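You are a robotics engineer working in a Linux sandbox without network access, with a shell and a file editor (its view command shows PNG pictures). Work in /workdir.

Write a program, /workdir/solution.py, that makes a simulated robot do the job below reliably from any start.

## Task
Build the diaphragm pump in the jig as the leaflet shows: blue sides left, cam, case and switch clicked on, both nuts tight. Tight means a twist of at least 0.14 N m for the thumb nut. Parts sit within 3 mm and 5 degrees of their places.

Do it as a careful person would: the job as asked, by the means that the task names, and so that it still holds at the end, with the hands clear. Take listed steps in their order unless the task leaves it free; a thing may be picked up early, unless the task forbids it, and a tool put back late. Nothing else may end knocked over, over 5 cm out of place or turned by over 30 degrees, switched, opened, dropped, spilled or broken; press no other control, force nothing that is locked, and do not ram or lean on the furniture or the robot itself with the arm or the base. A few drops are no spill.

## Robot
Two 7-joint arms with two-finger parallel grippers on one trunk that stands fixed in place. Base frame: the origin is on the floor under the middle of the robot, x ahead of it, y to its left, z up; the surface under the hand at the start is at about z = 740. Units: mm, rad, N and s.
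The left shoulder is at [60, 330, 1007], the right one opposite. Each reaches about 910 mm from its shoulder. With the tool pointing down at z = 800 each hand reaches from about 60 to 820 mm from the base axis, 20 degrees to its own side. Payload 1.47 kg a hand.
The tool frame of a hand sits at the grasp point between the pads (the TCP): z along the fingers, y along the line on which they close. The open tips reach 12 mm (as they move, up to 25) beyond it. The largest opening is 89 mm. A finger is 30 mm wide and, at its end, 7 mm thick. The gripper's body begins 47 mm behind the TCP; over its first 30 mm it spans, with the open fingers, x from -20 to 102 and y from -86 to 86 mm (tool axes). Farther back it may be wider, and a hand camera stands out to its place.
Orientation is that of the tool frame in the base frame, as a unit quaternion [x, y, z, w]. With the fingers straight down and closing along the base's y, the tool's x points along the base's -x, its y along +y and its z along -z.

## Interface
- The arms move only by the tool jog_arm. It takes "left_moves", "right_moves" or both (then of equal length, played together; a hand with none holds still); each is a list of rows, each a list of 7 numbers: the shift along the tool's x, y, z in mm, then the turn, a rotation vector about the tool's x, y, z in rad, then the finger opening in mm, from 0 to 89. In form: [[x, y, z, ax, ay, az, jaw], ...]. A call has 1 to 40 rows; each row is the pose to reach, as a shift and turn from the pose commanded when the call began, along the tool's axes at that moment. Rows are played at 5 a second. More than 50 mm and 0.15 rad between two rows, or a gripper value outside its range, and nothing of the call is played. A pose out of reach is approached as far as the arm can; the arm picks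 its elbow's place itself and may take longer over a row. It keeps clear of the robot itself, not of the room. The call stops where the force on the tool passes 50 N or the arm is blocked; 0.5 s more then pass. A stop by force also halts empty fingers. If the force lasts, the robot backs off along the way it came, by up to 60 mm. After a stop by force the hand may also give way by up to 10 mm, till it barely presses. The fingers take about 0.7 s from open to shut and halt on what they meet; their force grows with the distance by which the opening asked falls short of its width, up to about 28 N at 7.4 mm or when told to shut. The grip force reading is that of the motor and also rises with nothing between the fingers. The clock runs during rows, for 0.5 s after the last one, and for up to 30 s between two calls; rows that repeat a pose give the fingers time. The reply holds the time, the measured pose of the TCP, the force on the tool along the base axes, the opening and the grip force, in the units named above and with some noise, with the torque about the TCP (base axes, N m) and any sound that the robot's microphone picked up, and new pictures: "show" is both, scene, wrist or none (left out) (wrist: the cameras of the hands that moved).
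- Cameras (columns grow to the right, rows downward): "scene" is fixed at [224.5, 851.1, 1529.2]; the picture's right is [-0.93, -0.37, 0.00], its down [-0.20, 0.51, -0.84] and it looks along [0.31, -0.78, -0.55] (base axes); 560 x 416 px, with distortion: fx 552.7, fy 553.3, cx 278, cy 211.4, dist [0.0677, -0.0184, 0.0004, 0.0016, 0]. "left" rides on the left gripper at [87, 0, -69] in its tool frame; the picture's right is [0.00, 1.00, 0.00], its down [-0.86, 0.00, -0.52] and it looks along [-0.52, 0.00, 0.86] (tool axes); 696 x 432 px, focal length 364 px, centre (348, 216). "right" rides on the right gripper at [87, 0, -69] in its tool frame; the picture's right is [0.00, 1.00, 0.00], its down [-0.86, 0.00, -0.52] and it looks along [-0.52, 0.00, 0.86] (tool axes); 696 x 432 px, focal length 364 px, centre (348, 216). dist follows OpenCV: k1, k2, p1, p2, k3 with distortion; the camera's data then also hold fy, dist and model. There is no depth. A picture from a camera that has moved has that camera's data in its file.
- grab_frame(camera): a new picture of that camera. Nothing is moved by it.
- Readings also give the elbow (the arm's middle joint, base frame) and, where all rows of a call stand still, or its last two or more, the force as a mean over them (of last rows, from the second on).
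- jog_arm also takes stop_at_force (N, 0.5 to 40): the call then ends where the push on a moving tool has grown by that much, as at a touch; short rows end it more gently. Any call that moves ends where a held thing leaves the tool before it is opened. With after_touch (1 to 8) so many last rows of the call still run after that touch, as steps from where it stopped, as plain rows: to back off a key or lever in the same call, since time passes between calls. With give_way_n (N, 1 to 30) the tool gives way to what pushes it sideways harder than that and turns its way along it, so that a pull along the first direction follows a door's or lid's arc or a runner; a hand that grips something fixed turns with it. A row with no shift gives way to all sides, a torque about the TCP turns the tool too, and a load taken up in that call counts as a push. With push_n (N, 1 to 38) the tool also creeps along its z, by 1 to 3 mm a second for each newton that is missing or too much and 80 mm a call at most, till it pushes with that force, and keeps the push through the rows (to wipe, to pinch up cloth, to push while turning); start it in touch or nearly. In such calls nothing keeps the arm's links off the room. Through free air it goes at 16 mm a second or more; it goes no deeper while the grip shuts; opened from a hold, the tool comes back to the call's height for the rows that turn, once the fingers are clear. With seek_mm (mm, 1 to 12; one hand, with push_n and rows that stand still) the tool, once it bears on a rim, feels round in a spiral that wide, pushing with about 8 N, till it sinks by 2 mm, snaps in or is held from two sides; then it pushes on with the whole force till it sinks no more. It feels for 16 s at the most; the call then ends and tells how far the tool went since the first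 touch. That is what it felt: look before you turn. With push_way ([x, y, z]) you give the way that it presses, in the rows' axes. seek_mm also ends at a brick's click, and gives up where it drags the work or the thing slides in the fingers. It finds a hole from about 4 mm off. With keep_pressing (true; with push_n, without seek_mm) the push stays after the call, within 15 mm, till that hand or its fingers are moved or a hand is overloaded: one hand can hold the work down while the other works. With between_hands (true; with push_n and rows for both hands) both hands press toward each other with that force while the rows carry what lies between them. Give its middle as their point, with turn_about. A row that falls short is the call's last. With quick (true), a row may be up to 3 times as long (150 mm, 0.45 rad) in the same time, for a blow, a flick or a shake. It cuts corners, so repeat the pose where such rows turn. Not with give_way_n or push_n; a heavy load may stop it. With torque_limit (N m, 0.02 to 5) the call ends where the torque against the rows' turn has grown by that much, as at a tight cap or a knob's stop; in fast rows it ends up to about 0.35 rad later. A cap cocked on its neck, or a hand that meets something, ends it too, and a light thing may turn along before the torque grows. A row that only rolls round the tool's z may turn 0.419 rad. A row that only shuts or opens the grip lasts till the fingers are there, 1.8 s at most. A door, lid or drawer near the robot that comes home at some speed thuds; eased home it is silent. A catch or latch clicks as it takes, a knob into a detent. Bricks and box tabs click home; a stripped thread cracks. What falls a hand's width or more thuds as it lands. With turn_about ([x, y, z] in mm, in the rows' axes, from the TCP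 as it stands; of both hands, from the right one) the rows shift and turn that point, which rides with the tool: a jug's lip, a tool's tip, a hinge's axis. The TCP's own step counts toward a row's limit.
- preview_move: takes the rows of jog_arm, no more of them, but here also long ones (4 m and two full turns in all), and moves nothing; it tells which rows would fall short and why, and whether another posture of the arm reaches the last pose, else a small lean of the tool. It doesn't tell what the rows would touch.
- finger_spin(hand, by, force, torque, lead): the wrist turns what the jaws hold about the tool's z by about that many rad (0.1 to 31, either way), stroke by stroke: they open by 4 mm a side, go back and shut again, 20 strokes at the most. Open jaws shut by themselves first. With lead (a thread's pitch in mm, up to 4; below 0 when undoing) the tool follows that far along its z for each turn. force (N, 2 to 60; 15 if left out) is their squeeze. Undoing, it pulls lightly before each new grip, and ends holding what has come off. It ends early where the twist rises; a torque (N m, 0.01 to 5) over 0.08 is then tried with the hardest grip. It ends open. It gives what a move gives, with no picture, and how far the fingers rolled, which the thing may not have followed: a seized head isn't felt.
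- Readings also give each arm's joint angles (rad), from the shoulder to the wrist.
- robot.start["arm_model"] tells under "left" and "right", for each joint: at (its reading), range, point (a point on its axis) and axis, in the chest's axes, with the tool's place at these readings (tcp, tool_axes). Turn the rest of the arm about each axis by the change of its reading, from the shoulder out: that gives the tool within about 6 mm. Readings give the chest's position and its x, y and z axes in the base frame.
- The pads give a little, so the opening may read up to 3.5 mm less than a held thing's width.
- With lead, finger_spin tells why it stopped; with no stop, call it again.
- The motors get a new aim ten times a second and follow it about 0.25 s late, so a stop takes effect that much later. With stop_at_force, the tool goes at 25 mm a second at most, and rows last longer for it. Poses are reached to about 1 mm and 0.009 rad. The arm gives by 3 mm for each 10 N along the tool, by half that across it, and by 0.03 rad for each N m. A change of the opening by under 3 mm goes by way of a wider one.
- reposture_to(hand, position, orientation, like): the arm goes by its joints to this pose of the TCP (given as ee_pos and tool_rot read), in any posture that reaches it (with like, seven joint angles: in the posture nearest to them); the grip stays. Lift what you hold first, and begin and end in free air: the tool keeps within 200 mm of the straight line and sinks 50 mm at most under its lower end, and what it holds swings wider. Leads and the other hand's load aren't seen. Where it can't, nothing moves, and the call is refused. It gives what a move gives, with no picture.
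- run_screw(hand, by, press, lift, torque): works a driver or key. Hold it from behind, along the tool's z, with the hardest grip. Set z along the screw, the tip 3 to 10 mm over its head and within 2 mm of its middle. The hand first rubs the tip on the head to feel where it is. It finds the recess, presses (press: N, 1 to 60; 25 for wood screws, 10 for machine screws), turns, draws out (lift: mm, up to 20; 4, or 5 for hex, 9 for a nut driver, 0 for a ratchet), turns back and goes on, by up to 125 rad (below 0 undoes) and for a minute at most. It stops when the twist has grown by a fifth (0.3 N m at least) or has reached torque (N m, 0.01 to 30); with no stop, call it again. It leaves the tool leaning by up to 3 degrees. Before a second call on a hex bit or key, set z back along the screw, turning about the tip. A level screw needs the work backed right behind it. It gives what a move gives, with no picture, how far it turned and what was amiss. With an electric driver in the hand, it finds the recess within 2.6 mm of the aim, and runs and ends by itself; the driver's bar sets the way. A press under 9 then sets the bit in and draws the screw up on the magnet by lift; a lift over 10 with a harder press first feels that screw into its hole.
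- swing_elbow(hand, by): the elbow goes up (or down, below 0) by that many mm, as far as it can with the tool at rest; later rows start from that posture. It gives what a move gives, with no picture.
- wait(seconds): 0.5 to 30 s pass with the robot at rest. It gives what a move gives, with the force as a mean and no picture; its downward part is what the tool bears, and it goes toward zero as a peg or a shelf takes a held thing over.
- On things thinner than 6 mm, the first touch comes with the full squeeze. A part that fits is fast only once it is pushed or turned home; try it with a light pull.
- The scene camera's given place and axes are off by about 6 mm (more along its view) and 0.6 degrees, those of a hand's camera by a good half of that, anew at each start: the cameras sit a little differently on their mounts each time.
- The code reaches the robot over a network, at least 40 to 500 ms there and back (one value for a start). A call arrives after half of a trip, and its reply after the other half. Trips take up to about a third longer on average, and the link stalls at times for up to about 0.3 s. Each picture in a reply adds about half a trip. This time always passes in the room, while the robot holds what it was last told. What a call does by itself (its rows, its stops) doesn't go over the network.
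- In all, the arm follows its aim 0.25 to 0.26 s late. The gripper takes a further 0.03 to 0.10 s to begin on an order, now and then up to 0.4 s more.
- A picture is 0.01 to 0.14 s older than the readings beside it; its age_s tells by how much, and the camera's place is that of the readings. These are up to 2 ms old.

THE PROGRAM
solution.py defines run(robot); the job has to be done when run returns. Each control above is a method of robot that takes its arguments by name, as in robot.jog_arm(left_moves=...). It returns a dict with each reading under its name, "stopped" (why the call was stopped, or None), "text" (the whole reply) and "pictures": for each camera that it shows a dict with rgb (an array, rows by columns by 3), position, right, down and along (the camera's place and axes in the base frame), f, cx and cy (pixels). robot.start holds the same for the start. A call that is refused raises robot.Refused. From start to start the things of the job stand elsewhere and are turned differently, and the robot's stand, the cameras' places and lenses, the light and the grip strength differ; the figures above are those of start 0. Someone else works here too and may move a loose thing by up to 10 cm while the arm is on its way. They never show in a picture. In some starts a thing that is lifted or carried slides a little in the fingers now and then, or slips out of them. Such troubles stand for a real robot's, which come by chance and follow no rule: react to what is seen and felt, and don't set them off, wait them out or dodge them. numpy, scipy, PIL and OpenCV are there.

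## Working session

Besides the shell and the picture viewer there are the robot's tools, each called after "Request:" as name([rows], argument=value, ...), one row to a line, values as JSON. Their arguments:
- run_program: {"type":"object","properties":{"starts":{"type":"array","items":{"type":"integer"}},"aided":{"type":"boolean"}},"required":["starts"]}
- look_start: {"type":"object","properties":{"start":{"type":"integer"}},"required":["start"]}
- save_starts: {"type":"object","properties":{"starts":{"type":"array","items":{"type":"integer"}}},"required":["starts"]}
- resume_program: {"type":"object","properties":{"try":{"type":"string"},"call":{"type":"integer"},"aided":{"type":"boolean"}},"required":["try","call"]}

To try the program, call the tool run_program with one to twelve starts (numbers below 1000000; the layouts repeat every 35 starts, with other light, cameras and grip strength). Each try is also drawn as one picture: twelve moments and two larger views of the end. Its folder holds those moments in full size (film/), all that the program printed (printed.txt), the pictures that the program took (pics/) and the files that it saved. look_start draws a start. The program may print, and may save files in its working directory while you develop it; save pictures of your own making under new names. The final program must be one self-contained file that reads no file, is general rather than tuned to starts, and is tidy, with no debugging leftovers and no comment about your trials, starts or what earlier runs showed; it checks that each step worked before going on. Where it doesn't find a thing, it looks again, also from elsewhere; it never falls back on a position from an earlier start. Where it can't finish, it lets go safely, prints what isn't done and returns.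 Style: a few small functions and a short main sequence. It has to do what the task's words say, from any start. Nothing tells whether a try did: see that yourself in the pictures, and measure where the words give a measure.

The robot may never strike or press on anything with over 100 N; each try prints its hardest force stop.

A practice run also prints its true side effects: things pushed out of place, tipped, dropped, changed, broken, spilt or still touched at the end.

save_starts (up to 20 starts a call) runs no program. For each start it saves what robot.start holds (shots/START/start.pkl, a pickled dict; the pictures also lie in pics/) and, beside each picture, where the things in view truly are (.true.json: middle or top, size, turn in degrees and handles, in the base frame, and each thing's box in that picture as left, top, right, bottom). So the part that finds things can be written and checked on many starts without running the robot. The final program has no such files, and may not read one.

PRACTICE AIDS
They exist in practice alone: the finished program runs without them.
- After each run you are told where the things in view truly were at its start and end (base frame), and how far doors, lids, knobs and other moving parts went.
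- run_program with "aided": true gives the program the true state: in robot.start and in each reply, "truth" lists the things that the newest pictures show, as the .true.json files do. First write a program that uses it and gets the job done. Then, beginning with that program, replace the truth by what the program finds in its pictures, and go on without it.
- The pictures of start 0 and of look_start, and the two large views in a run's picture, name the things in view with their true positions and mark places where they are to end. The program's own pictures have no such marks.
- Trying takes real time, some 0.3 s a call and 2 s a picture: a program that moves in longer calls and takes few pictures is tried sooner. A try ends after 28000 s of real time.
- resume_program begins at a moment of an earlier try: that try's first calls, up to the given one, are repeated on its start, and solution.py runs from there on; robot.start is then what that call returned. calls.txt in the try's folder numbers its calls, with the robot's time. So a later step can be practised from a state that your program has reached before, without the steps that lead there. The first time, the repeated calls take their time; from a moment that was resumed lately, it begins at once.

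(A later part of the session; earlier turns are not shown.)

```bash
cd /workdir; cat src/e_plan.py src/f_work.py
```

```text
# ---------------------------------------------------------------- planning

SPARE = 13                                      # how much wider than a part the fingers come down
MOST_LEAN = 1.1                                 # the most that the hand can lean close to the table
LEANS = (0, 0.15, -0.15, 0.3, -0.3, 0.45, -0.45, 0.6, -0.6)


@dataclass
class Hold:
    """A hand's hold on a part."""
    hand: Hand
    step: Step
    width: float
    tool: np.ndarray                # the tool's pose in the part's frame
    place: np.ndarray               # the part's pose on the table
    cost: float
    goal: np.ndarray = None         # where it is to be set down, if not in its seat
    view: View = None               # the picture taken when the fingers had shut


def effort(hand, gauge, width, tool):
    """What it costs to bring the open fingers to a pose; infinite if the arm or the room falls short."""
    strain = hand.strain(tool)
    room = gauge(apply(tool, gripper_points(width + SPARE, width))) if strain < np.inf else 0
    return strain + 0.2 * (8 - room) ** 2 if room > 1 else np.inf


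def best_first(holds):
    return sorted((hold for hold in holds if hold.cost < np.inf), key=lambda hold: hold.cost)


def seating_holds(hands, gauge, step, place, seat):
    """The holds with which a part can go from its place right to its seat."""
    holds = []
    for hand, grip in product(hands, step.grips):
        tool = grip.tool()
        seating = hand.strain(raised(seat, step.entry + 5) @ tool)
        if seating < np.inf:
            holds += [Hold(hand, step, grip.width, tool, place @ turn, seating + effort(hand, gauge, grip.width, place @ turn @ tool))
                      for turn in step.kind.turns]
    return best_first(holds)


def carrying_holds(hands, gauge, step, place):
    """All holds with which a part can be taken from its place, with a leaning hand if need be."""
    holds = []
    for hand, grip, lean in product(hands, step.kind.grips, LEANS):
        tool = grip.tool(lean)
        holds += [Hold(hand, step, grip.width, tool, place @ turn, effort(hand, gauge, grip.width, place @ turn @ tool))
                  for turn in step.kind.turns]
    return best_first(holds)


def plan_moving(hands, bench, step):
    """A hold on a standing part and a roomy place to set it down at, from where it is easily seated; or None."""
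    gauge, place, seat = bench.gauge(step), bench.loose[step], bench.pump @ step.seat
    for hold, spot in product(carrying_holds(hands, gauge, step, place)[:3], bench.free_spots(step)[:25]):
        turn = hold.hand.heading(spot[:2, 3]) - hold.hand.heading(place[:2, 3])
        for extra in (0, 0.5, -0.5, 1, -1, 1.6, -1.6, 2.3, -2.3, 3.1):
            goal = spot @ pose(yaw=yaw_of(hold.place) + turn + extra)
            if effort(hold.hand, gauge, hold.width, goal @ hold.tool) < 5:
                onward = seating_holds(hands, gauge, step, goal, seat)
                if onward and onward[0].cost < 4.5:
                    return replace(hold, goal=goal)
    return None


def plan_seating(hands, bench, step):
    """The hold to take a standing part to its seat with, or first to a better place; or None."""
    direct = seating_holds(hands, bench.gauge(step), step, bench.loose[step], bench.pump @ step.seat)[:1]
    moving = None if direct and direct[0].cost < 5 else plan_moving(hands, bench, step)
    return direct[0] if direct and (moving is None or direct[0].cost < moving.cost + 4) else moving


def grounded(kind, place):
    """A part's pose, moved so that it rests on the origin."""
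    _, across, up = apply(place, kind.points).T
    return pose(-apply(place, kind.middle)[0], -(across.min() + across.max()) / 2, -up.min()) @ place


def righting_turns(kind, lying, lean):
    """(angle, cost) of turns about y that stand a part up, or lay it on its side if it is upside down, or leave it."""
    fallen = (np.arctan2(-lying[0, 2], lying[2, 2]) + 2.6) % TURN - 2.6
    wanted, steady = (fallen, 0.6 * kind.tipping) if fallen < 2.6 else (fallen - QUARTER, 0.25)
    turn = min(wanted, lean + MOST_LEAN)
    useful = abs(lying[1, 2]) < 0.3 < wanted < turn + steady
    return [(0, 25), (turn, 2 * ((wanted - turn) / steady) ** 2)][:1 + useful]


def righting_holds(hands, gauge, step, place):
    """Holds on a fallen part, with the fingers closing level. Their goals are for a wrist on the origin's +x side."""
    kind, holds, ahead = step.kind, [], place[:3, 2] if tilt_of(place) > 0.3 else place[:3, 0]
    axis = np.linspace((0, 0, kind.waist), (0, 0, kind.height), 10)
    for quarter, lean in product(range(4), (0, 0.1, 0.2, 0.3, 0.45, 0.6)):
        lying = grounded(kind, pose(yaw=quarter * QUARTER - np.arctan2(ahead[1], ahead[0])) @ place)
        width = round(np.ptp(apply(lying, kind.points)[:, 1]))
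        for turn, cost in righting_turns(kind, lying, lean) if width + SPARE < 89 else ():
            turned, tip = grounded(kind, twist([0, 0, 0, 0, turn, 0]) @ lying), tip_reach(width)
            for low, aside in product(np.linspace(1.5, apply(lying, kind.middle)[2], 5)[:-1], range(-14, 15, 1 if turn else 4)):
                tool = inv(lying) @ Grip(0, width, low, aside).tool(lean)
                along, _, deep = apply(inv(tool), axis).T
                depths = np.minimum(15 - np.abs(along), tip - deep).clip(0, 5)
                bite = (depths.mean() + depths.max()) / 2
                drop = max(0, 1.5 - apply(turned @ tool, spots(tip, (-15, 0), (15, 0)))[:, 2].min())
                if bite > 2 and drop < 7:
                    holds += [Hold(hand, step, width, tool, place, goal=raised(turned, drop),
                                   cost=cost + 0.8 * drop + 20 / bite + effort(hand, gauge, width, place @ tool)) for hand in hands]
    return best_first(holds)


def plan_righting(hands, bench, step):
    """A hold on a fallen part and the pose to set it down in; or None."""
    gauge, free = bench.gauge(step), bench.free_spots(step)
    holds = righting_holds(hands, gauge, step, bench.loose[step])
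    for hold in sorted({hold.hand: hold for hold in holds[::-1]}.values(), key=lambda hold: hold.cost):
        goals = [spot @ pose(yaw=hold.hand.heading(spot[:2, 3]) + hold.hand.sign * roll) @ hold.goal
                 for spot, roll in product(free, (3.65, 3.4))]
        costs = [effort(hold.hand, gauge, hold.width, goal @ hold.tool) + 0.005 * rank for rank, goal in enumerate(goals)]
        if min(costs, default=np.inf) < np.inf:
            return replace(hold, goal=goals[np.argmin(costs)])
    return None


# ---------------------------------------------------------------- the work

HOVER = 70
NUT_TORQUE = 0.17                               # N m; a nut counts as tight from 0.14 on
SURVEY = ((440, 220, 0.15, -0.3), (660, 220, 0.15, -0.2), (700, 220, 3.1, 0.5), (680, 30, 2.8, 0.5),
          (570, 40, 2.8, 0.4), (690, 40, 0.15, -0.1), (470, 40, 0.15, -0.3))     # x, y, roll and lean of each look
ROUND_THE_JIG = ((250, 0.2, 0), (180, 0.2, 0.3), (180, 0.9, 0), (190, 1.8, -0.2), (230, 1.8, 0.2), (180, 3, 0))
ROUND_A_PART = ((0.2, 0.25), (1.6, 0), (3.0, -0.25), (4.4, 0))
FEELING = np.r_[np.zeros((1, 3)), ring(1, 0, count=6), ring(2, 0, count=10)]      # where a seat is felt for


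class Fitter:
    """The two hands at the bench."""

    def __init__(self, robot):
        self.hands = [Hand(robot, side) for side in ("left", "right")]
        self.bench, self.busy, self.hold = Bench(), None, None

    def nearest(self, point):
        return min(self.hands, key=lambda hand: norm(hand.shoulder - point))

    def go(self, hand, goal, opening=None, load=25.0):
        """Takes a hand to the goal, with its load clear of all things and the other hand at rest."""
        if self.busy not in (None, hand):
            self.busy.travel(self.busy.rest)
        self.busy = hand
        if hand.twisted and self.hold is None:
            hand.unfold()
        top = TABLE + 90 if self.bench.jig is None else self.bench.top_between(hand.aim, goal)
        hand.travel(goal, top + load + 12, opening)

    def look_at(self, hand, target, distance, roll, lean=0.0):
        lowest = TABLE + 100 if self.bench.jig is None else self.bench.top_between(pose(*target), pose(*target)) + 35
        while hand.facing(target, distance, roll, lean)[2, 3] < lowest:
            distance += 5
        self.go(hand, hand.facing(target, distance, roll, lean), 89)
        return hand.look()

    def sweep(self, turn=0.0):
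        """Pictures of the whole table, one after the other, each with its hand."""
        for hand, (x, y, roll, lean) in product(self.hands, SURVEY):
            yield hand, self.look_at(hand, np.array([x, y * hand.sign, TABLE]), 320, roll + turn, lean)

    def survey(self):
        """Finds the jig, sets the cameras right by it, maps the table and finds the parts."""
        for turn in (0, 1.2):
            seen = list(self.sweep(turn))
            places = grid(np.arange(400, 800, 3), np.arange(-300, 300, 3))
            finds = [find for _, view in seen for find in detect(view, JIG, places)]
            score, guess = max(finds, key=lambda find: find[0], default=(0, None))
            if score > 0.4:
                break
        else:
            raise Stuck("the jig was not found")
        jigs = [self.calibrate(hand, guess) for hand in self.hands[::-1]]
        self.bench.jig = self.bench.pump = pose(*(jigs[0] + jigs[1])[:2, 3] / 2, TABLE, yaw_of(jigs[0] + jigs[1]))
        for hand, view in seen:
            view.mount = hand.mount
        self.bench.chart([view for _, view in seen])
        self.bench.update([view for _, view in seen])
        self.bench.standing = {step for step, place in self.bench.loose.items() if place is not None}

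    def calibrate(self, hand, guess):
        """Finds from pictures of the jig how the hand's camera sits, and returns the jig's pose."""
        for turn in (0, 0.4, 0.8):
            views = [self.look_at(hand, guess[:3, 3] + (0, 0, 25), distance, roll + turn, lean) for distance, roll, lean in ROUND_THE_JIG]
            jig, mount, met = fit(views, JIG.edges, guess, [8, 8, 1, 0.003, 0.003, 0.1], [4, 4, 4, 0.008, 0.008, 0.008],
                                  reaches=(12, 8, 6, 4, 3, 2, 1.5))
            trace_("calibrate", hand.side, untwist(jig), untwist(inv(hand.given_mount) @ mount) * (1, 1, 1, 1e3, 1e3, 1e3), met)
            if met > 0.33:
                hand.mount = mount
                return jig
        raise Stuck(f"the {hand.side} camera did not get a clear sight of the jig")

    def examine(self, step, guess):
        """Looks at a spot from all sides; tells whether the part is there."""
        target, gauge, views = apply(guess, step.kind.middle), self.bench.gauge(step), []
        hand = self.nearest(target)
        for roll, lean in ROUND_A_PART:
            for distance in 2 * step.kind.radius + np.arange(140, 300, 10):
                if gauge(apply(raised(hand.facing(target, distance, roll, lean), -20), gripper_points(89, 89))) == 8:
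                    break
            views.append(self.look_at(hand, target, distance, roll, lean))
        self.bench.update(views)
        self.bench.study(step, views, guess)
        place = self.bench.loose[step]
        if step.kind is CAM and place is not None and place[:3, 2] @ guess[:3, 2] < -0.5:
            self.bench.put(step, place @ CAM_OVER)
        return place is not None

    def search(self, step):
        """Finds out where and how a part lies: where it was last seen, below the busy hand, or anywhere on the table."""
        bench, below = self.bench, np.r_[self.busy.tool[:2, 3], TABLE]

        def nearby(turn):
            hand = self.nearest(below)
            for roll, lean in ((3, 0.3), (0.8, -0.2)):
                yield hand, self.look_at(hand, below, 280, roll + turn, lean)

        if bench.loose[step] is not None and self.examine(step, bench.loose[step]):
            return
        for looks in (nearby(0), nearby(1.2), self.sweep(), self.sweep(1.2)):
            views = [view for _, view in looks]
            bench.update(views)
            glimpsed = [] if bench.loose[step] is None else [bench.loose[step]]
            if any(self.examine(step, guess) for guess in glimpsed + bench.blots(step, views)):
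                return
        raise Stuck(f"the {step.kind.name} was not found")

    def locate(self, hold):
        """Makes sure from above that a part still stands at its place, and notes exactly where."""
        step, kind, view = hold.step, hold.step.kind, hold.hand.look()
        self.bench.update([view])
        views = self.bench.masked([view])
        starts, found = [hold.place], self.bench.find(step, views, hold.place, 8)
        if found is not None:
            starts.append(min((found @ turn for turn in kind.turns), key=lambda turned: abs(yaw_of(inv(hold.place) @ turned))))
        fits = [fit(views, kind.edges, start, spread(kind, 2, 0.1, 0.001), reaches=(6, 4, 3, 2, 1.5)) for start in starts]
        place, _, met = max(fits, key=lambda result: result[2])
        trace_("hover", untwist(inv(hold.place) @ place), [round(float(f[2]), 2) for f in fits])
        if met < 0.33 or abs(yaw_of(inv(hold.place) @ place)) > 0.15:
            self.bench.standing.discard(step)
            raise Trouble(f"the {kind.name} has been moved")
        hold.place = pose(*place[:2, 3], TABLE, yaw_of(place))
        self.bench.put(step, hold.place, standing=True)

    def take(self, hold):
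        """Shuts the fingers on a part and, if it stands, notes how it lies in them."""
        hand, kind, standing = hold.hand, hold.step.kind, hold.step in self.bench.standing
        trace_("plan", kind.name, hand.side, untwist(hold.place)[[0, 1, 5]], "roll", hand.roll(hold.place @ hold.tool), "lean", tilt_of(hold.place @ hold.tool), "cost", hold.cost, "goal", hold.goal is not None and (hold.goal[:3, 3], hold.goal[2, 2].round(2)))
        wider = not standing and effort(hand, self.bench.gauge(hold.step), hold.width + 10, hold.place @ hold.tool) < np.inf
        self.go(hand, hand.within_reach(raised(hold.place @ hold.tool, HOVER)), hold.width + SPARE + 10 * wider)
        if standing:
            self.locate(hold)
        tool = hold.place @ hold.tool
        self.bench.standing.discard(hold.step)
        if hand.lower(raised(tool, kind.height), 6) or hand.lower(tool, 6):
            hand.snags.append(tool)
            raise Trouble(f"the fingers met something on the way to the {kind.name}")
        hand.settle(tool, 0.8)
        hand.set_opening(hold.width - 12)
        gripped = hand.holds(hold.width)
        if gripped and standing:
            hold.view = hand.look()
            place, _, met = fit([hold.view], kind.edges, hold.place, spread(kind, 1, 0.2, 0.005), reaches=(5, 3, 2, 1.5))
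            trace_("taken", untwist(inv(hold.place) @ place), met, hand.width)
            gripped, hold.tool = met > 0.22, inv(place) @ hold.view.tool
        if not gripped:
            self.let_go(hold)
            raise Trouble(f"the fingers missed the {kind.name}")
        self.bench.put(hold.step, None)
        self.hold = hold

    def check_grip(self, hold, rows_allowed):
        """Checks that the part has not slid in the fingers."""
        kind = hold.step.kind
        rows, alike = slide(hold.view, hold.hand.look(), apply(hold.view.tool @ inv(hold.tool), kind.outline))
        trace_("carried", rows, alike, hold.hand.width)
        if not hold.hand.holds(hold.width) or abs(rows) > rows_allowed or alike < 0.3:
            raise Trouble(f"the {kind.name} slid in the fingers")

    def let_go(self, hold):
        """Takes the load off, opens the fingers and lifts them clear."""
        hand, self.hold = hold.hand, None
        hand.aim = raised(hand.tool, np.clip(0.3 * hand.reply[hand.side + "_force"][2], 0, 6))
        hand.set_opening(max(hand.width, hold.width) + SPARE if hand.holds() else hold.width + SPARE)
        hand.rise(HOVER)

    def set_down(self, hold, place):
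        """Carries the part to a place on the table and lets go of it once it touches."""
        hand, tool = hold.hand, place @ hold.tool
        self.go(hand, raised(tool, 20), load=tool[2, 3] - TABLE + 5 if hold.view else 110)
        hand.lower(raised(tool, -2), 3)
        held = hand.holds()
        self.let_go(hold)
        self.bench.put(hold.step, place if held else None, standing=held and place is hold.goal and hold.view is not None)

    def make_safe(self):
        """After a mishap: puts back what is left in the fingers, or else lifts them clear."""
        hand, hold = self.busy, self.hold
        if hold is not None and hand.holds():
            self.set_down(hold, hold.place)
        elif hand.tool[2, 3] < TABLE + 2 * HOVER:
            hand.rise(TABLE + 2 * HOVER - hand.tool[2, 3])
        self.hold = None

    def make_room(self, step):
        """Moves away the nearest loose part that keeps the fingers from this one."""
        gaps = {other: apart(self.bench.loose[other], self.bench.loose[step]) - other.kind.radius - step.kind.radius
                for other in self.bench.standing - {step}}
        for other in sorted(gaps, key=gaps.get):
            hold = plan_moving(self.hands, self.bench, other) if gaps[other] < 60 else None
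            if hold is not None:
                self.take(hold)
                self.set_down(hold, hold.goal)
                return
        self.bench.standing.discard(step)
        raise Trouble(f"there is no room to take hold of the {step.kind.name}")

    def insert(self, hold):
        """Carries the part to its seat and lowers it in, feeling for the way where it catches, and clicks it on."""
        hand, step, seat = hold.hand, hold.step, self.bench.pump @ hold.step.seat
        slack = 6.5 if step.kind is NUT else 3.5 if step.clicks else 1.5

        def gap():
            if not hand.holds(hold.width):
                raise Trouble(f"the {step.kind.name} slipped out of the fingers")
            trace_("gap", untwist(inv(seat) @ hand.tool @ inv(hold.tool)), hand.heard)
            return (hand.tool @ inv(hold.tool))[2, 3] - seat[2, 3]

        self.go(hand, raised(seat, step.entry + 5) @ hold.tool, load=hold.tool[2, 3])
        self.check_grip(hold, 2)
        hand.heard.clear()
        height = step.entry + 3
        for shift in FEELING:
            aim = seat @ pose(*shift)
            hand.settle(raised(aim, height) @ hold.tool)
            hand.lower(raised(aim, -1) @ hold.tool, 4)
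            if gap() > slack:
                hand.play([hand.aim] * 4, push_n=7)
            if gap() < slack or "snap" in hand.heard:
                break
            height = gap() + 2
            hand.play([raised(hand.tool, 3.5)] * 2)
            self.check_grip(hold, 5)
        else:
            raise Trouble(f"the {step.kind.name} does not go into its seat")
        for force in (8, 13, 18) if step.clicks else ():
            if "snap" not in hand.heard:
                hand.play([hand.aim] * 5, push_n=force)
                gap()
        if step.clicks and "snap" not in hand.heard:
            if step.kind is CAM:
                hold.place, hold.tool = hold.place @ CAM_OVER, CAM_OVER @ hold.tool
            raise Trouble(f"the {step.kind.name} did not click on")

    def spin(self, hold):
        """Spins a nut down its stud, with the finger tips just over the head's boss."""
        hand, seat, self.hold = hold.hand, self.bench.pump @ hold.step.seat, None
        for lead in (0.8, 0.1, 0.1, 0.1, 0.1):
            hand.note(hand.robot.finger_spin(hand=hand.side, by=13, lead=lead, force=25, torque=NUT_TORQUE))
            hand.aim, why = hand.tool, hand.reply["stopped"] or ""
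            hand.set_opening(hold.width + 10)
            if "twist" in why:
                return
            if "nothing" in why:
                raise Trouble("the thumb nut came off its stud")
            hand.settle(hand.upright((*seat[:2, 3], seat[2, 3] + 8.5 + tip_reach(hold.width)), hand.roll(hand.tool)))

    def wring(self, hold, limit):
        """Gives a nut a slow turn with a deep grip beside the boss; tells whether it withstood this twist."""
        hand, seat = hold.hand, self.bench.pump @ hold.step.seat
        strokes = [[seat @ grip.tool() @ pose(yaw=angle) for angle in np.arange(-0.4, 0.41, 0.04)]
                   for grip in both_ways([-QUARTER / 2], hold.width, 3.5)]
        stroke = min(strokes, key=lambda stroke: hand.strain(stroke[0]) + hand.strain(stroke[-1]))
        hand.travel(raised(stroke[0], 12))
        hand.lower(stroke[0], 5)
        hand.set_opening(0)
        gripped = hand.holds(hold.width)
        stopped = gripped and hand.play(stroke, torque_limit=limit)
        hand.set_opening(hold.width + 10)
        trace_("stroke", limit, untwist(inv(stroke[0]) @ hand.tool), stopped)
        if not gripped:
            raise Trouble("the thumb nut came off its stud")
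        return "torque" in (stopped or "")

    def tighten(self, hold):
        """Runs a nut down, makes sure that it is tight and gives it a little more."""
        self.spin(hold)
        if not any(self.wring(hold, NUT_TORQUE) for _ in range(30)):
            print("Not done: a thumb nut could not be felt to be tight.")
        self.wring(hold, 1.5 * NUT_TORQUE)

    def inspect(self, step, hand, turn):
        """Tells from two pictures whether the part sits in its seat, and notes how the pump stands now."""
        seat, roll = self.bench.pump @ step.seat, hand.roll(hand.tool)
        height = max(self.bench.top_between(seat, seat) + 30, seat[2, 3] + step.kind.height + 65)
        views = []
        for roll in roll + np.sign(2 - roll) * np.array([turn, turn + 1.4]):
            self.go(hand, hand.within_reach(hand.upright((*seat[:2, 3], height), roll)), 89)
            views.append(hand.look())
        seen, _, met = fit(views, step.kind.edges, seat, spread(step.kind, 1.5, 1.5, 0.02), reaches=(8, 6, 4, 3, 2, 1.5))
        off = untwist(inv(self.bench.jig @ step.seat) @ seen)
        trace_("inspect", off * (1, 1, 1, 1e2, 1e2, 1e2), met)
        if met < 0.25 or norm(off[:2]) > 2.8 or not -3.5 < off[2] < 2.2 or norm(off[3:]) > 0.08:
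            return False
        for top in [built for built in self.bench.built if built.kind in (CASE, HOLDER, VALVE_PLATE, HEAD)][-1:]:
            seen, _, met = fit(views, top.kind.edges, self.bench.pump @ top.seat, spread(top.kind, 1.5, 1.5, 0.02))
            trace_("pump", untwist(inv(self.bench.pump @ top.seat) @ seen) * (1, 1, 1, 1e2, 1e2, 1e2), met)
            if met > 0.33:
                self.bench.pump = pose(*seen[:2, 3], TABLE, yaw_of(seen))
        return True

    def mount(self, hold):
        """Seats and fastens the part in the fingers. A click or a tight thread proves its seat; else the pictures must."""
        step, bench = hold.step, self.bench
        self.insert(hold)
        if step.kind is NUT:
            self.tighten(hold)
        self.let_go(hold)
        del bench.loose[step]
        bench.built.append(step)
        seen = any(self.inspect(step, hold.hand, turn) for turn in (0, 0.5))
        if not (seen or step.clicks or step.kind is NUT):
            bench.put(bench.built.pop(), None)
            raise Trouble(f"the {step.kind.name} does not sit right")

    def advance(self, step):
        """Brings a part one move nearer to its seat: stands it up, gives it room, shifts it, or mounts it."""
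        if step not in self.bench.standing:
            self.search(step)
        hold = (plan_seating if step in self.bench.standing else plan_righting)(self.hands, self.bench, step)
        if hold is None:
            self.make_room(step)
        else:
            self.take(hold)
            self.mount(hold) if hold.goal is None else self.set_down(hold, hold.goal)

    def fit_on(self, step):
        """Does one step of the leaflet, with more tries where something goes wrong."""
        for _ in range(16):
            try:
                self.make_safe()
                self.advance(step)
            except (Trouble, self.busy.robot.Refused) as trouble:
                print(f"Mishap: {trouble}.")
            if step in self.bench.built:
                return
        raise Stuck(f"the {step.kind.name} could not be fitted")


def run(robot):
    fitter = Fitter(robot)
    try:
        for hand in fitter.hands:
            hand.unfold()
        fitter.survey()
        for step in STEPS:
            fitter.fit_on(step)
        print("The pump is built.")
    except (Trouble, Stuck, robot.Refused) as reason:
        missing = [step.kind.name for step in STEPS if step not in fitter.bench.built]
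        print(f"Stopped: {reason}. Not fitted: {', '.join(missing)}.")
    if fitter.busy is not None:
        with suppress(Trouble, robot.Refused):
            fitter.make_safe()
            fitter.busy.travel(fitter.busy.rest, opening=89)
```

```bash
cd /workdir; cat dev/harness.py dev/hook.py dev/b.sh dev/rs.py dev/mis.sh dev/sm.sh /tmp/ed.py
```

```text
# ---- dev harness
import pickle, io, base64, zlib, time, traceback
np.set_printoptions(precision=2, suppress=True, linewidth=190)
LOG = open('log.txt', 'w')
def log(*a):
    LOG.write(" ".join(map(str, a)) + "\n"); LOG.flush()
class Proxy:
    def __init__(self, robot, n=0):
        self._r, self.n, self.start, self.Refused, self.last, self.truth = robot, n, robot.start, robot.Refused, robot.start, {}
        self.told = set()
    def __getattr__(self, name):
        f = getattr(self._r, name)
        def call(**kw):
            self.n += 1
            r = f(**kw)
            if 'left_ee_pos' in r: self.last = r
            if name == 'grab_frame' and r.get('truth'):
                self.truth = r['truth']
                for t in (self.truth['things'] if isinstance(self.truth, dict) else self.truth)[:12]:
                    key = (t['name'], round(t['centre'][0] / 10), round(t['centre'][1] / 10))
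                    if abs(t.get('tilt', 0)) > 8 and key not in self.told and t['name'] in NAMES:
                        self.told.add(key); log('   TRUTH', {k: v for k, v in t.items() if k != 'box'})
            side = kw.get('hand') or ('left' if 'left_moves' in kw else 'right' if 'right_moves' in kw else None)
            opts = {k: v for k, v in kw.items() if not k.endswith('_moves') and k != 'hand'}
            if side and name not in ('preview_move', 'reposture_to') and (opts or r.get('stopped') or r.get('heard') or VERBOSE):
                extra = [l for l in r['text'].split('\n') if not l.startswith(('left_', 'right_', 'time_s', 'chest', 'left joints', 'right joints'))]
                extra = [l.replace('; the commanded pose is now the measured one', '') for l in extra]
                log(f'   #{self.n} t{r["time_s"]:.0f} {name} {side} {opts} pos', np.array(r[side + '_ee_pos']), 'F', np.array(r[side + '_force']), 'T', np.array(r[side + '_wrist_torque']), 'w', r[side + '_width'], 'g', r[side + '_grasp_force'], '|', ' '.join(extra)[:400])
            return r
        return call
VERBOSE = False
NAMES = ('large motor','wobble plate','diaphragm holder','valve plate','blue inlet valve','red outlet valve','pump head','brass cam','crank case','thumb nut','pressure switch')
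_robot = [None]
def save(name, obj):
    named = {id(v): k for k, v in globals().items() if isinstance(v, Kind) or (isinstance(v, type) and v.__module__ == Kind.__module__)}
    named.update({id(st): f'STEPS[{i}]' for i, st in enumerate(STEPS)})
    class P(pickle.Pickler):
        def persistent_id(self, o):
            return 'robot' if o is _robot[0] else named.get(id(o))
        def reducer_override(self, o):
            if id(type(o)) in named and not isinstance(o, (Kind, Proxy, Step)):
                return type(o).__new__ if False else object.__new__, (type(o),), {k: v for k, v in o.__dict__.items() if k not in ('colours',) or True}
            return NotImplemented
    b = io.BytesIO(); P(b).dump((_robot[0].n, _n[0], obj))
    open(f'st_{name}_{_robot[0].n}.pkl', 'wb').write(zlib.compress(b.getvalue(), 1))
    log(f'== saved {name} at call {_robot[0].n}')
def restore(path):
    class U(pickle.Unpickler):
        def persistent_load(self, k):
            return _robot[0] if k == 'robot' else eval(k, globals())
    _robot[0].n, _n[0], obj = U(io.BytesIO(zlib.decompress(open(path, 'rb').read()))).load()
    return obj
_n = [0]
_look = Hand.look
def _logged_look(self, *a, **k):
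    v = _look(self, *a, **k); _n[0] += 1
    pickle.dump(dict(side=self.side, pic=dict(rgb=v.rgb.astype('u1'), f=v.focal, cx=v.centre[0] + .5, cy=v.centre[1] + .5), tool=v.tool, mount=v.mount, opening=self.width, truth=_robot[0].truth), open(f'v{_n[0]:03d}.pkl', 'wb'))
    log(f'   view {_n[0]} {self.side} call {_robot[0].n}')
    return v
Hand.look = _logged_look
def wrap(robot):
    _robot[0] = Proxy(robot)
    return _robot[0]

_travel = Hand.travel
_joints = []
def _logged_travel(self, goal, *a, **k):
    j0 = self.reply[self.side + '_joint angles']
    try:
        _travel(self, goal, *a, **k)
        _joints.append(self.reply[self.side + '_joint angles'])
        if self.twisted: log('TWISTED', self.side, _joints[-1], goal[:3, 3], round(self.roll(goal), 2), round(tilt_of(goal), 2))
    except Trouble:
        log('TRAVEL FAILED', self.side, 'goal', goal[:3, 3], 'roll', self.roll(goal), 'tilt', tilt_of(goal), 'at', self.tool[:3, 3], self.roll(self.tool), tilt_of(self.tool), 'joints', j0, '->', self.reply[self.side + '_joint angles'], self.reply[self.side + '_elbow'], '|', ' '.join(l for l in self.reply['text'].split('\n') if not l.startswith(('left_', 'right_', 'time_s', 'chest'))))
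        raise
Hand.travel = _logged_travel

def resume(path, hands=lambda S: S.hands):
    S = restore(path)
    r = _robot[0].wait(seconds=0.5)
    for h in hands(S):
        h.note(r); log('resync', h.side, untwist(inv(h.aim) @ h.tool)); h.aim = h.tool
    return S

def trace_(*a):
    log(f'[{_robot[0].n}]', *[round(float(x), 2) if isinstance(x, (float, np.floating)) else x for x in a])
_print = print
def print(*a, **k):
    log('PRINT', *a); _print(*a, **k)
_fit_on = Fitter.fit_on
def _saved_fit_on(self, step):
    save(f'step{STEPS.index(step)}', self)
    t = time.process_time()
    _fit_on(self, step)
    log(f'== done {step.kind.name}, cpu {time.process_time() - t:.0f}')
Fitter.fit_on = _saved_fit_on
_run = run
def run(robot):
    try:
        _run(wrap(robot))
    except Exception:
        log(traceback.format_exc()); raise
    if _joints: log('JOINTS', np.min(_joints, 0), np.max(_joints, 0))
#!/bin/sh
cd /workdir; cat src/a_model.py src/b_see.py src/c_hand.py src/d_bench.py src/e_plan.py src/f_work.py dev/harness.py dev/hook.py "$@" > solution.py; python -m py_compile solution.py
import os,sys,glob,json
os.chdir('/tmp')
exec(''.join(open(f).read() for f in sorted(glob.glob('/workdir/src/*.py'))+['/workdir/dev/harness.py']))
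def trace_(*a): print(*[round(float(x), 2) if isinstance(x, (float, np.floating)) else x for x in a])
class R_: start={};Refused=Exception
wrap(R_())
os.chdir('/workdir');sys.path.insert(0,'dev')
_t=open('dev/lib.py').read();exec(_t[_t.index('from mont'):])
def state(run,name): return restore(glob.glob(f'runs/{run}/st_{name}_*.pkl')[0])
def vw(run,k,F=None):
    v=load(f'runs/{run}/v{k:03d}.pkl')
    if F: v.mount=[h for h in F.hands if h.side==v.side][0].mount
    return v
def chartpic(B):
    H=B.heights(B.things());return np.ascontiguousarray(np.dstack([np.clip(H*3,0,255),B.mat*90,np.clip(H,0,255)+(H>0)*60]).clip(0,255).astype('u1')[::-1,::-1])
#!/bin/sh
# mis.sh RUN_startS from to : the log between two steps, short
awk "/saved step$2 /{f=1} /saved step$3 /{f=0} f" /workdir/runs/$1/log.txt | sed 's/stops so far: [0-9]*, the hardest at [0-9]* N//; s/; the commanded pose.*//; s/joints \[.*joints allow a turn about the tool.s z of: [^]]*]//' | grep -v -E "^   view|stop_at_force.: 6\} pos.*\| *$|\] gap|\] pump" | cut -c1-${4:-190}
#!/bin/sh
# summary of a batch: sm.sh RUN
for d in /workdir/runs/$1_*; do echo "$(basename $d): done $(grep -c '== done' $d/log.txt)"; grep -n -E 'PRINT|TRUTH|Error|FAILED|pop|thud|crack' $d/log.txt | cut -c1-${2:-170}; done
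def sub(f,a,b):
    f='/workdir/src/'+f
    s=open(f).read(); assert s.count(a)==1,(f,a,s.count(a)); open(f,'w').write(s.replace(a,b))
```

```bash
cd /workdir; dev/mis.sh 032_start25 0 1 | head -120
```

```text
== saved step0 at call 84
[85] plan motor left [720.41 178.17  -1.48] roll 0.32 lean 0.0 cost 1.16 goal False
[88] hover [-0.06 -0.35 -0.03 -0.   -0.    0.02] [0.56, 0.54]
[94] taken [ 0.22 -1.59 -0.22 -0.    0.   -0.01] 0.44 30.1
[97] carried 0 0.78 30.1
   #99 t270 jog_arm left {'stop_at_force': 4} pos [610.9  26.2 825.1] F [-0.1 -0.1 -1.9] T [-0.02 -0.01  0.03] w 30.1 g 28.2 | stopped in row 3 (left hand): the force on the tool changed by 
   #100 t271 jog_arm left {'push_n': 7} pos [610.9  26.2 824.9] F [1.  0.  4.9] T [ 0.03 -0.01  0.  ] w 30.1 g 28.0 | 
[103] carried 0 0.79 30.1
   #108 t282 jog_arm left {'stop_at_force': 4} pos [611.7  26.7 825. ] F [-0.2  0.2 -1. ] T [0.02 0.02 0.04] w 30.1 g 28.1 | stopped in row 3 (left hand): the force on the tool changed by as
   #109 t284 jog_arm left {'push_n': 7} pos [612.   26.2 824.9] F [-2.1  1.3  3.9] T [0.13 0.02 0.01] w 30.1 g 28.2 | 
[112] carried 0 0.79 30.1
   #117 t295 jog_arm left {'stop_at_force': 4} pos [609.5  27.8 825.3] F [ 0.2  0.1 -1.3] T [-0.01  0.03  0.01] w 30.1 g 28.1 | stopped in row 3 (left hand): the force on the tool changed by
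   #118 t297 jog_arm left {'push_n': 7} pos [610.   27.9 825.2] F [-2.6  1.4  5.6] T [0.17 0.   0.02] w 30.1 g 27.4 | 
[121] carried 0 0.78 30.1
   #126 t308 jog_arm left {'stop_at_force': 4} pos [609.6  27.9 825.2] F [-0.6  0.2 -1.6] T [-0.01 -0.01  0.01] w 30.1 g 28.0 | stopped in row 3 (left hand): the force on the tool changed by
   #127 t310 jog_arm left {'push_n': 7} pos [609.8  27.4 824.9] F [-1.2  1.9  5.3] T [0.12 0.   0.03] w 30.1 g 27.0 | 
[130] carried 0 0.78 30.1
   #135 t321 jog_arm left {'stop_at_force': 4} pos [609.5  26.2 824.8] F [ 0.2 -0.3 -1.2] T [-0.04 -0.02 -0.02] w 30.1 g 27.5 | stopped in row 3 (left hand): the force on the tool changed by
   #136 t322 jog_arm left {'push_n': 7} pos [609.5  25.8 824.6] F [-1.6  1.7  5.7] T [0.13 0.07 0.01] w 30.1 g 28.1 | 
[139] carried 0 0.77 30.1
   #142 t331 jog_arm left {'stop_at_force': 4} pos [610.5  25.8 825. ] F [-0.1  0.3 -1.7] T [-0.02 -0.02  0.01] w 30.1 g 27.7 | stopped in row 3 (left hand): the force on the tool changed by
   #143 t333 jog_arm left {'push_n': 7} pos [610.6  25.3 824.8] F [-1.1  0.9  5.7] T [0.2  0.08 0.  ] w 30.1 g 28.0 | 
[146] carried 0 0.77 30.1
   #151 t344 jog_arm left {'stop_at_force': 4} pos [611.6  26.2 825. ] F [ 0.1  0.2 -1.3] T [0.01 0.   0.  ] w 30.1 g 28.1 | stopped in row 3 (left hand): the force on the tool changed by as
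   #152 t345 jog_arm left {'push_n': 7} pos [611.1  25.9 824.9] F [-2.5  1.2  4.6] T [ 0.13 -0.01  0.06] w 30.1 g 27.7 | 
[155] carried 0 0.77 30.1
   #160 t357 jog_arm left {'stop_at_force': 4} pos [611.5  27.2 825.1] F [ 0.6  0.  -1.1] T [ 0.03  0.01 -0.01] w 30.1 g 28.1 | stopped in row 3 (left hand): the force on the tool changed by
   #161 t358 jog_arm left {'push_n': 7} pos [612.2  26.5 825. ] F [-3.   1.9  5.8] T [0.01 0.07 0.02] w 30.1 g 27.4 | 
[164] carried 0 0.77 30.1
   #169 t369 jog_arm left {'stop_at_force': 4} pos [612.   28.6 825.1] F [ 0.9 -1.  -2.3] T [0.01 0.05 0.  ] w 30.1 g 28.2 | stopped in row 3 (left hand): the force on the tool changed by as
   #170 t371 jog_arm left {'push_n': 7} pos [612.5  27.8 825.1] F [-0.9  1.2  5.4] T [-0.02  0.01  0.05] w 30.1 g 27.5 | 
[173] carried 0 0.77 30.1
   #177 t381 jog_arm left {'stop_at_force': 4} pos [610.6  29.  825.1] F [ 0.1  0.3 -1.2] T [0.01 0.   0.01] w 30.1 g 27.9 | stopped in row 3 (left hand): the force on the tool changed by as
   #178 t383 jog_arm left {'push_n': 7} pos [610.8  28.7 825. ] F [0.3 0.5 4.8] T [0.08 0.   0.01] w 30.1 g 27.6 | 
[181] carried 0 0.76 30.1
   #186 t394 jog_arm left {'stop_at_force': 4} pos [609.3  28.1 825. ] F [ 1.   0.5 -1.6] T [-0.04  0.    0.  ] w 30.1 g 27.6 | stopped in row 3 (left hand): the force on the tool changed by
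   #187 t395 jog_arm left {'push_n': 7} pos [609.6  27.7 824.8] F [-1.3  1.6  5.1] T [0.16 0.09 0.01] w 30.1 g 27.9 | 
[190] carried 0 0.76 30.1
   #195 t406 jog_arm left {'stop_at_force': 4} pos [607.8  26.9 825.2] F [ 0.4  0.1 -1.4] T [ 0.01  0.   -0.03] w 30.1 g 28.2 | stopped in row 3 (left hand): the force on the tool changed by
   #196 t408 jog_arm left {'push_n': 7} pos [608.   27.1 825.1] F [0.4 1.  4.7] T [-0.04  0.04  0.  ] w 30.1 g 28.0 | 
[199] carried 0 0.77 30.1
   #203 t418 jog_arm left {'stop_at_force': 4} pos [608.4  26.4 824.8] F [-0.1  0.1 -1.1] T [ 0.   -0.01 -0.02] w 30.1 g 27.8 | stopped in row 3 (left hand): the force on the tool changed by
   #204 t420 jog_arm left {'push_n': 7} pos [608.3  26.  824.6] F [-0.4  0.6  4.4] T [ 0.14 -0.06 -0.02] w 30.1 g 27.6 | 
[207] carried 0 0.76 30.1
   #212 t430 jog_arm left {'stop_at_force': 4} pos [609.4  25.3 824.9] F [ 0.3  0.1 -2.6] T [-0.01  0.    0.  ] w 30.1 g 27.3 | stopped in row 3 (left hand): the force on the tool changed by
   #213 t432 jog_arm left {'push_n': 7} pos [609.6  24.6 824.4] F [-1.5  0.4  5.2] T [0.21 0.02 0.  ] w 30.1 g 27.8 | 
[216] carried 0 0.75 30.1
   #221 t444 jog_arm left {'stop_at_force': 4} pos [610.5  23.1 815.5] F [-0.9 -1.1 -2.2] T [-0.13  0.02  0.02] w 30.1 g 28.1 | stopped in row 5 (left hand): the force on the tool changed by
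   #222 t445 jog_arm left {'push_n': 7} pos [610.5  23.3 807.6] F [-0.8 -3.1 -0.3] T [-0.23  0.01 -0.01] w 30.1 g 28.1 | 
[225] carried 0 0.75 30.1
   #230 t456 jog_arm left {'stop_at_force': 4} pos [610.9  23.5 810.5] F [-0.5 -0.9 -2.7] T [-0.1   0.   -0.02] w 30.1 g 28.2 | stopped in row 2 (left hand): the force on the tool changed by
   #231 t458 jog_arm left {'push_n': 7} pos [610.9  23.1 801. ] F [-2.4  1.4  5.4] T [0.05 0.01 0.02] w 30.1 g 28.1 | 
[239] inspect [ 0.32  0.88 -4.41  0.77 -0.17 -3.34] 0.46
[245] inspect [ 1.05 -0.29 -4.04 -1.17 -1.72  8.09] 0.5
PRINT Mishap: the motor does not sit right.
[252] blot [790. 218. 740.] 0.18
[252] blot [ 792. -174.  740.] 0.15
[264] blot [824. 244. 740.] 0.13
[264] study fallen [822.46 219.34 743.46] [ 0.2  -0.    0.98] 0.71
PRINT Mishap: there is no room to take hold of the motor.
[278] blot [824. 244. 740.] 0.1
[278] study fallen [804.95 211.84 756.52] [0.97 0.24 0.01] 0.54
PRINT Mishap: there is no room to take hold of the motor.
[292] blot [824. 244. 740.] 0.12
[292] study fallen [836.59 221.88 740.89] [ 0.   -0.05  1.  ] 0.64
PRINT Mishap: there is no room to take hold of the motor.
[306] blot [824. 242. 740.] 0.12
[306] study fallen [823.46 218.77 746.9 ] [0.45 0.06 0.89] 0.66
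PRINT Mishap: there is no room to take hold of the motor.
[320] blot [824. 242. 740.] 0.14
[320] study fallen [833.55 221.13 742.69] [0.16 0.04 0.99] 0.67
PRINT Mishap: there is no room to take hold of the motor.
[334] blot [824. 242. 740.] 0.14
[334] study fallen [830.05 220.31 744.88] [0.28 0.08 0.96] 0.68
PRINT Mishap: there is no room to take hold of the motor.
[348] blot [824. 242. 740.] 0.14
[348] study fallen [843.85 225.65 740.4 ] [ 0.02 -0.01  1.  ] 0.66
PRINT Mishap: there is no room to take hold of the motor.
[362] blot [824. 242. 740.] 0.16
[362] study fallen [819.24 209.39 755.77] [0.88 0.46 0.08] 0.61
PRINT Mishap: there is no room to take hold of the motor.
[376] blot [824. 242. 740.] 0.15
[376] study fallen [826.41 223.79 746.51] [ 0.42 -0.01  0.91] 0.7
PRINT Mishap: there is no room to take hold of the motor.
[390] blot [824. 242. 740.] 0.17
[390] study fallen [831.64 224.65 745.56] [0.33 0.04 0.94] 0.7
PRINT Mishap: there is no room to take hold of the motor.
[404] blot [824. 242. 740.] 0.16
[404] study fallen [840.77 227.53 741.57] [ 0.08 -0.04  1.  ] 0.69
PRINT Mishap: there is no room to take hold of the motor.
[418] blot [824. 242. 740.] 0.17
[418] study fallen [844.83 226.78 740.07] [-0. -0.  1.] 0.67
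PRINT Mishap: there is no room to take hold of the motor.
[432] blot [824. 244. 740.] 0.21
[432] study fallen [819.25 212.22 755.32] [0.89 0.45 0.09] 0.62
PRINT Mishap: there is no room to take hold of the motor.
[446] blot [824. 244. 740.] 0.22
[446] study fallen [828.16 225.7  744.92] [0.33 0.01 0.95] 0.72
PRINT Mishap: there is no room to take hold of the motor.
[460] blot [824. 244. 740.] 0.2
[460] study fallen [817.29 213.59 757.51] [0.9  0.43 0.05] 0.57
PRINT Mishap: there is no room to take hold of the motor.
PRINT Stopped: the motor could not be fitted. Not fitted: motor, cam, crank case, wobble plate, diaphragm holder, valve plate, blue inlet valve, red outlet valve, pump head, thumb nut, thumb
JOINTS [-1.62  1.1   1.34  0.6  -1.7   1.23 -2.54] [ 0.21  1.75  2.27  2.39 -0.95  2.17  1.57]
```

```bash
cd /workdir; dev/mis.sh 032_start23 0 1 | head -60; grep -h "taken" runs/032_*/log.txt | awk 'NR<0'; for d in runs/032_*; do echo $d $(grep -m1 "hover" $d/log.txt) $(grep -m1 "taken" $d/log.txt) $(grep -m1 "inspect" $d/log.txt); done
```

```text
== saved step0 at call 85
[86] plan motor right [730.78 -91.56   1.79] roll 0.12 lean 0.0 cost 3.98 goal False
[90] hover [-0.06 -0.36 -0.02  0.   -0.   -0.03] [0.47, 0.44]
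[96] taken [ 0.1   0.61 -0.05 -0.   -0.   -0.  ] 0.52 30.0
[99] carried -7 0.84 30.0
PRINT Mishap: the motor slid in the fingers.
   #101 t233 jog_arm right {'stop_at_force': 3} pos [731.7 -91.4 797.9] F [-0.5 -0.1 -1.4] T [0.   0.01 0.01] w 30.0 g 28.3 | stopped in row 7 (right hand): the force on the tool changed by 
[115] study upright [731.67 -91.26 739.96  -0.    -0.     1.78] 0.24
[115] blot [726. -96. 740.] 0.21
[115] blot [764. -90. 740.] 0.12
[115] study fallen [731.78 -91.42 740.02] [0. 0. 1.] -0.06
[121] blot [738. -98. 740.] 0.4
[121] blot [ 718. -304.  740.] 0.26
[121] blot [ 874. -200.  740.] 0.21
[133] study upright [731.4  -91.28 739.92  -0.    -0.     1.77] 0.23
[133] blot [728. -98. 740.] 0.21
[133] blot [764. -84. 740.] 0.12
[133] study fallen [731.01 -91.32 740.11] [0.   0.01 1.  ] -0.06
[146] study upright [731.98 -91.35 739.93  -0.    -0.     1.77] 0.23
[146] blot [726. -96. 740.] 0.2
[146] blot [764. -86. 740.] 0.13
[146] study fallen [731.53 -91.47 740.13] [0.01 0.   1.  ] -0.05
[172] blot [ 874. -200.  740.] 0.08
[172] study fallen [ 910.23 -174.56  757.69] [-1.   -0.01 -0.01] 0.8
PRINT Mishap: there is no room to take hold of the motor.
[186] blot [ 874. -202.  740.] 0.09
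[186] study fallen [ 904.56 -176.47  756.57] [-1.    0.03  0.  ] 0.66
PRINT Mishap: there is no room to take hold of the motor.
[200] blot [ 874. -202.  740.] 0.1
[200] study fallen [ 873.3  -174.73  740.48] [0.03 0.01 1.  ] 0.73
PRINT Mishap: there is no room to take hold of the motor.
[214] blot [ 874. -202.  740.] 0.09
[214] study fallen [ 861.36 -176.3   744.97] [0.32 0.05 0.94] 0.78
PRINT Mishap: there is no room to take hold of the motor.
[228] blot [ 874. -200.  740.] 0.09
[228] study fallen [ 904.79 -178.66  757.93] [-1.    0.08 -0.  ] 0.7
PRINT Mishap: there is no room to take hold of the motor.
[242] blot [ 874. -202.  740.] 0.09
[242] study fallen [ 904.03 -170.69  759.71] [-0.99 -0.1  -0.04] 0.66
PRINT Mishap: there is no room to take hold of the motor.
[256] blot [ 874. -202.  740.] 0.1
[256] study fallen [ 876.49 -172.92  756.12] [ 0.99 -0.14  0.03] 0.67
PRINT Mishap: there is no room to take hold of the motor.
[270] blot [ 874. -202.  740.] 0.1
[270] study fallen [ 903.55 -173.94  758.4 ] [-1.   -0.03 -0.01] 0.71
PRINT Mishap: there is no room to take hold of the motor.
[284] blot [ 874. -200.  740.] 0.1
[284] study fallen [ 875.69 -177.04  740.22] [ 0.01 -0.    1.  ] 0.73
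PRINT Mishap: there is no room to take hold of the motor.
[298] blot [ 874. -200.  740.] 0.1
[298] study fallen [ 909.01 -179.98  757.94] [-1.    0.05 -0.01] 0.71
PRINT Mishap: there is no room to take hold of the motor.
[312] blot [ 874. -200.  740.] 0.1
[312] study fallen [ 875.63 -176.82  741.08] [0.06 0.02 1.  ] 0.74
PRINT Mishap: there is no room to take hold of the motor.
[326] blot [ 874. -200.  740.] 0.1
[326] study fallen [ 908.84 -179.85  757.66] [-1.    0.06  0.03] 0.71
PRINT Mishap: there is no room to take hold of the motor.
[340] blot [ 874. -200.  740.] 0.1
[340] study fallen [ 906.91 -177.16  757.78] [-1.   -0.01  0.  ] 0.67
runs/032_start16 [89] hover [ 1.25 0.15 -0.01 -0. 0. 0.03] [0.59, 0.56] [96] taken [-0.09 -0.6 -0.06 0. -0. -0. ] 0.63 35.8 [126] inspect [-1. 0.41 -0.56 0.22 1.27 1.17] 0.58
runs/032_start21 [89] hover [-0.17 -0.64 -0.01 -0. 0. 0.03] [0.62, 0.68] [98] taken [ 0.42 -0.26 0.02 0. -0. 0.02] 0.53 35.4 [126] inspect [-0.37 0.46 -0.29 -0.13 1.21 0.88] 0.6
runs/032_start22 [88] hover [ 0.25 0. -0.01 -0. -0. -0.02] [0.69, 0.62] [94] taken [-0.12 0.15 0.17 0.01 -0. 0. ] 0.48 30.2 [110] inspect [-0.01 -0.37 -0.77 -0.67 0.81 0.22] 0.59
runs/032_start23 [90] hover [-0.06 -0.36 -0.02 0. -0. -0.03] [0.47, 0.44] [96] taken [ 0.1 0.61 -0.05 -0. -0. -0. ] 0.52 30.0
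runs/032_start24 [88] hover [-0.3 -0.31 -0.03 0. -0. 0. ] [0.47, 0.44] [93] taken [ 0.22 -0.04 0.11 -0. 0. 0. ] 0.63 30.1 [121] inspect [-0.2 0.31 -0.67 -0.67 0.36 0.04] 0.42
runs/032_start25 [88] hover [-0.06 -0.35 -0.03 -0. -0. 0.02] [0.56, 0.54] [94] taken [ 0.22 -1.59 -0.22 -0. 0. -0.01] 0.44 30.1 [239] inspect [ 0.32 0.88 -4.41 0.77 -0.17 -3.34] 0.46
runs/032_start28 [88] hover [-0.04 0. -0.01 -0. -0. -0.04] [0.62, 0.66] [93] taken [-0.31 0.01 -0.06 -0. 0. -0. ] 0.52 30.0 [116] inspect [-0.22 -0. -0.29 -0.81 1.06 0.94] 0.68
runs/032_start29 [88] hover [-0.17 -0.12 -0.02 -0. -0. 0.07] [0.72, 0.75] [94] taken [ 0.01 -0.22 0.04 0. 0. 0. ] 0.51 29.9 [110] inspect [ 0.13 -0.17 -0.64 -0.79 0.62 -0.47] 0.53
runs/032_start30 [88] hover [ 1.29 -0.92 -0.02 -0. 0. 0.03] [0.43, 0.46] [95] taken [ 0.67 -0.24 -0.06 -0. -0. -0. ] 0.48 30.1 [117] inspect [ 1.44 0.7 -0.68 0.72 -2.03 -0.39] 0.38
runs/032_start31 [89] hover [ 2.49 -0.65 -0.02 -0. 0. 0. ] [0.63, 0.6] [98] taken [-0.21 -0.09 -0. 0. -0. 0. ] 0.54 30.0 [111] inspect [-1.26 0.66 -2.21 -0.42 1.46 1.5 ] 0.58
runs/032_start32 [88] hover [-0.45 -1.1 -0. -0. 0. 0.19] [0.51, 0.69] [111] taken [-0.12 -0.26 -0.06 -0. -0. 0. ] 0.61 30.0 [123] inspect [-1.3 0.43 -0.98 0.51 1.62 -0.37] 0.63
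runs/032_start33 [89] hover [-0.68 0.1 0. 0. -0. 0.02] [0.57, 0.63] [95] taken [-0.07 0.24 0.08 -0. 0. -0. ] 0.53 29.8 [109] inspect [-0.34 0.02 -0.74 0.77 0.31 0.06] 0.46
```

```bash
cd /workdir; cat dev/lib.py; cat dev/mont.py; grep -n "view" runs/032_start25/log.txt | sed -n 25,52p | tr '\n' ';'; echo; grep -n "view" runs/032_start23/log.txt | sed -n 25,40p | tr '\n' ';'
```

```text
import sys,pickle,json,time,os,glob;sys.path.insert(0,'/workdir/dev')
exec(open('/workdir/src/a_model.py').read()+open('/workdir/src/b_see.py').read())
from mont import mont
np.set_printoptions(precision=2,suppress=True,linewidth=170)
K={'large motor':MOTOR,'wobble plate':WOBBLE,'diaphragm holder':HOLDER,'valve plate':VALVE_PLATE,'blue inlet valve':BLUE_VALVE,'red outlet valve':RED_VALVE,'pump head':HEAD,'brass cam':CAM,'crank case':CASE,'thumb nut':NUT,'pressure switch':SWITCH}
def load(f):
    d=pickle.load(open(f,'rb'));v=View(d['pic'],d['tool'],d['mount'],d['opening']);v.side=d['side'];v.truth=d.get('truth');v.opening=d['opening'];return v
def bgr(v): return np.ascontiguousarray(v.rgb.astype('u1')[...,::-1])
def crop(v,centre,half=60,scale=4,draw=(),gain=1.0):
    c=v.project(np.array([centre],float))[0]
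    M=np.array([[scale,0,(half-c[0])*scale],[0,scale,(half-c[1])*scale]])
    im=cv2.warpAffine(np.clip(v.rgb[...,::-1]*gain,0,255).astype('u1'),M,(2*half*scale,2*half*scale),flags=cv2.INTER_CUBIC)
    for pts,col in draw:
        for p in v.project(pts).reshape(-1,2):
            q=M@np.r_[p,1];cv2.circle(im,(int(round(q[0])),int(round(q[1]))),1,col,-1)
    return im
def truth(s):
    return json.load(open(f'/workdir/shots/{s%35}/pics/000_scene.true.json'))['things']
import sys,cv2,numpy as np
def mont(files,out,cols=3,scale=1.0):
    ims=[cv2.imread(f) if isinstance(f,str) else f for f in files]
    ims=[cv2.resize(i,None,fx=scale,fy=scale,interpolation=cv2.INTER_AREA if scale<1 else cv2.INTER_CUBIC) for i in ims]
    h=max(i.shape[0] for i in ims);w=max(i.shape[1] for i in ims)
    rows=(len(ims)+cols-1)//cols
    M=np.zeros((rows*h,cols*w,3),np.uint8)
    for k,i in enumerate(ims):
        M[k//cols*h:k//cols*h+i.shape[0],k%cols*w:k%cols*w+i.shape[1]]=i
    cv2.imwrite(out,M)
if __name__=='__main__':
    mont(sys.argv[4:],sys.argv[1],int(sys.argv[2]),float(sys.argv[3]))
26:   view 25 left call 81;27:   view 26 left call 84;31:   view 27 left call 88;35:   view 28 left call 94;37:   view 29 left call 97;44:   view 30 left call 103;51:   view 31 left call 112;58:   view 32 left call 121;65:   view 33 left call 130;72:   view 34 left call 139;79:   view 35 left call 146;86:   view 36 left call 155;93:   view 37 left call 164;100:   view 38 left call 173;107:   view 39 left call 181;114:   view 40 left call 190;121:   view 41 left call 199;128:   view 42 left call 207;135:   view 43 left call 216;142:   view 44 left call 225;148:   view 45 left call 236;149:   view 46 left call 239;151:   view 47 left call 242;152:   view 48 left call 245;155:   view 49 left call 249;156: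   view 50 left call 252;159:   view 51 left call 255;160:   view 52 left call 258;
26:   view 25 left call 82;27:   view 26 left call 85;31:   view 27 right call 90;35:   view 28 right call 96;37:   view 29 right call 99;41:   view 30 right call 106;42:   view 31 right call 109;43:   view 32 right call 112;44:   view 33 right call 115;49:   view 34 right call 118;50:   view 35 right call 121;54:   view 36 right call 124;55:   view 37 right call 127;56:   view 38 right call 130;57:   view 39 right call 133;62:   view 40 right call 137;
```

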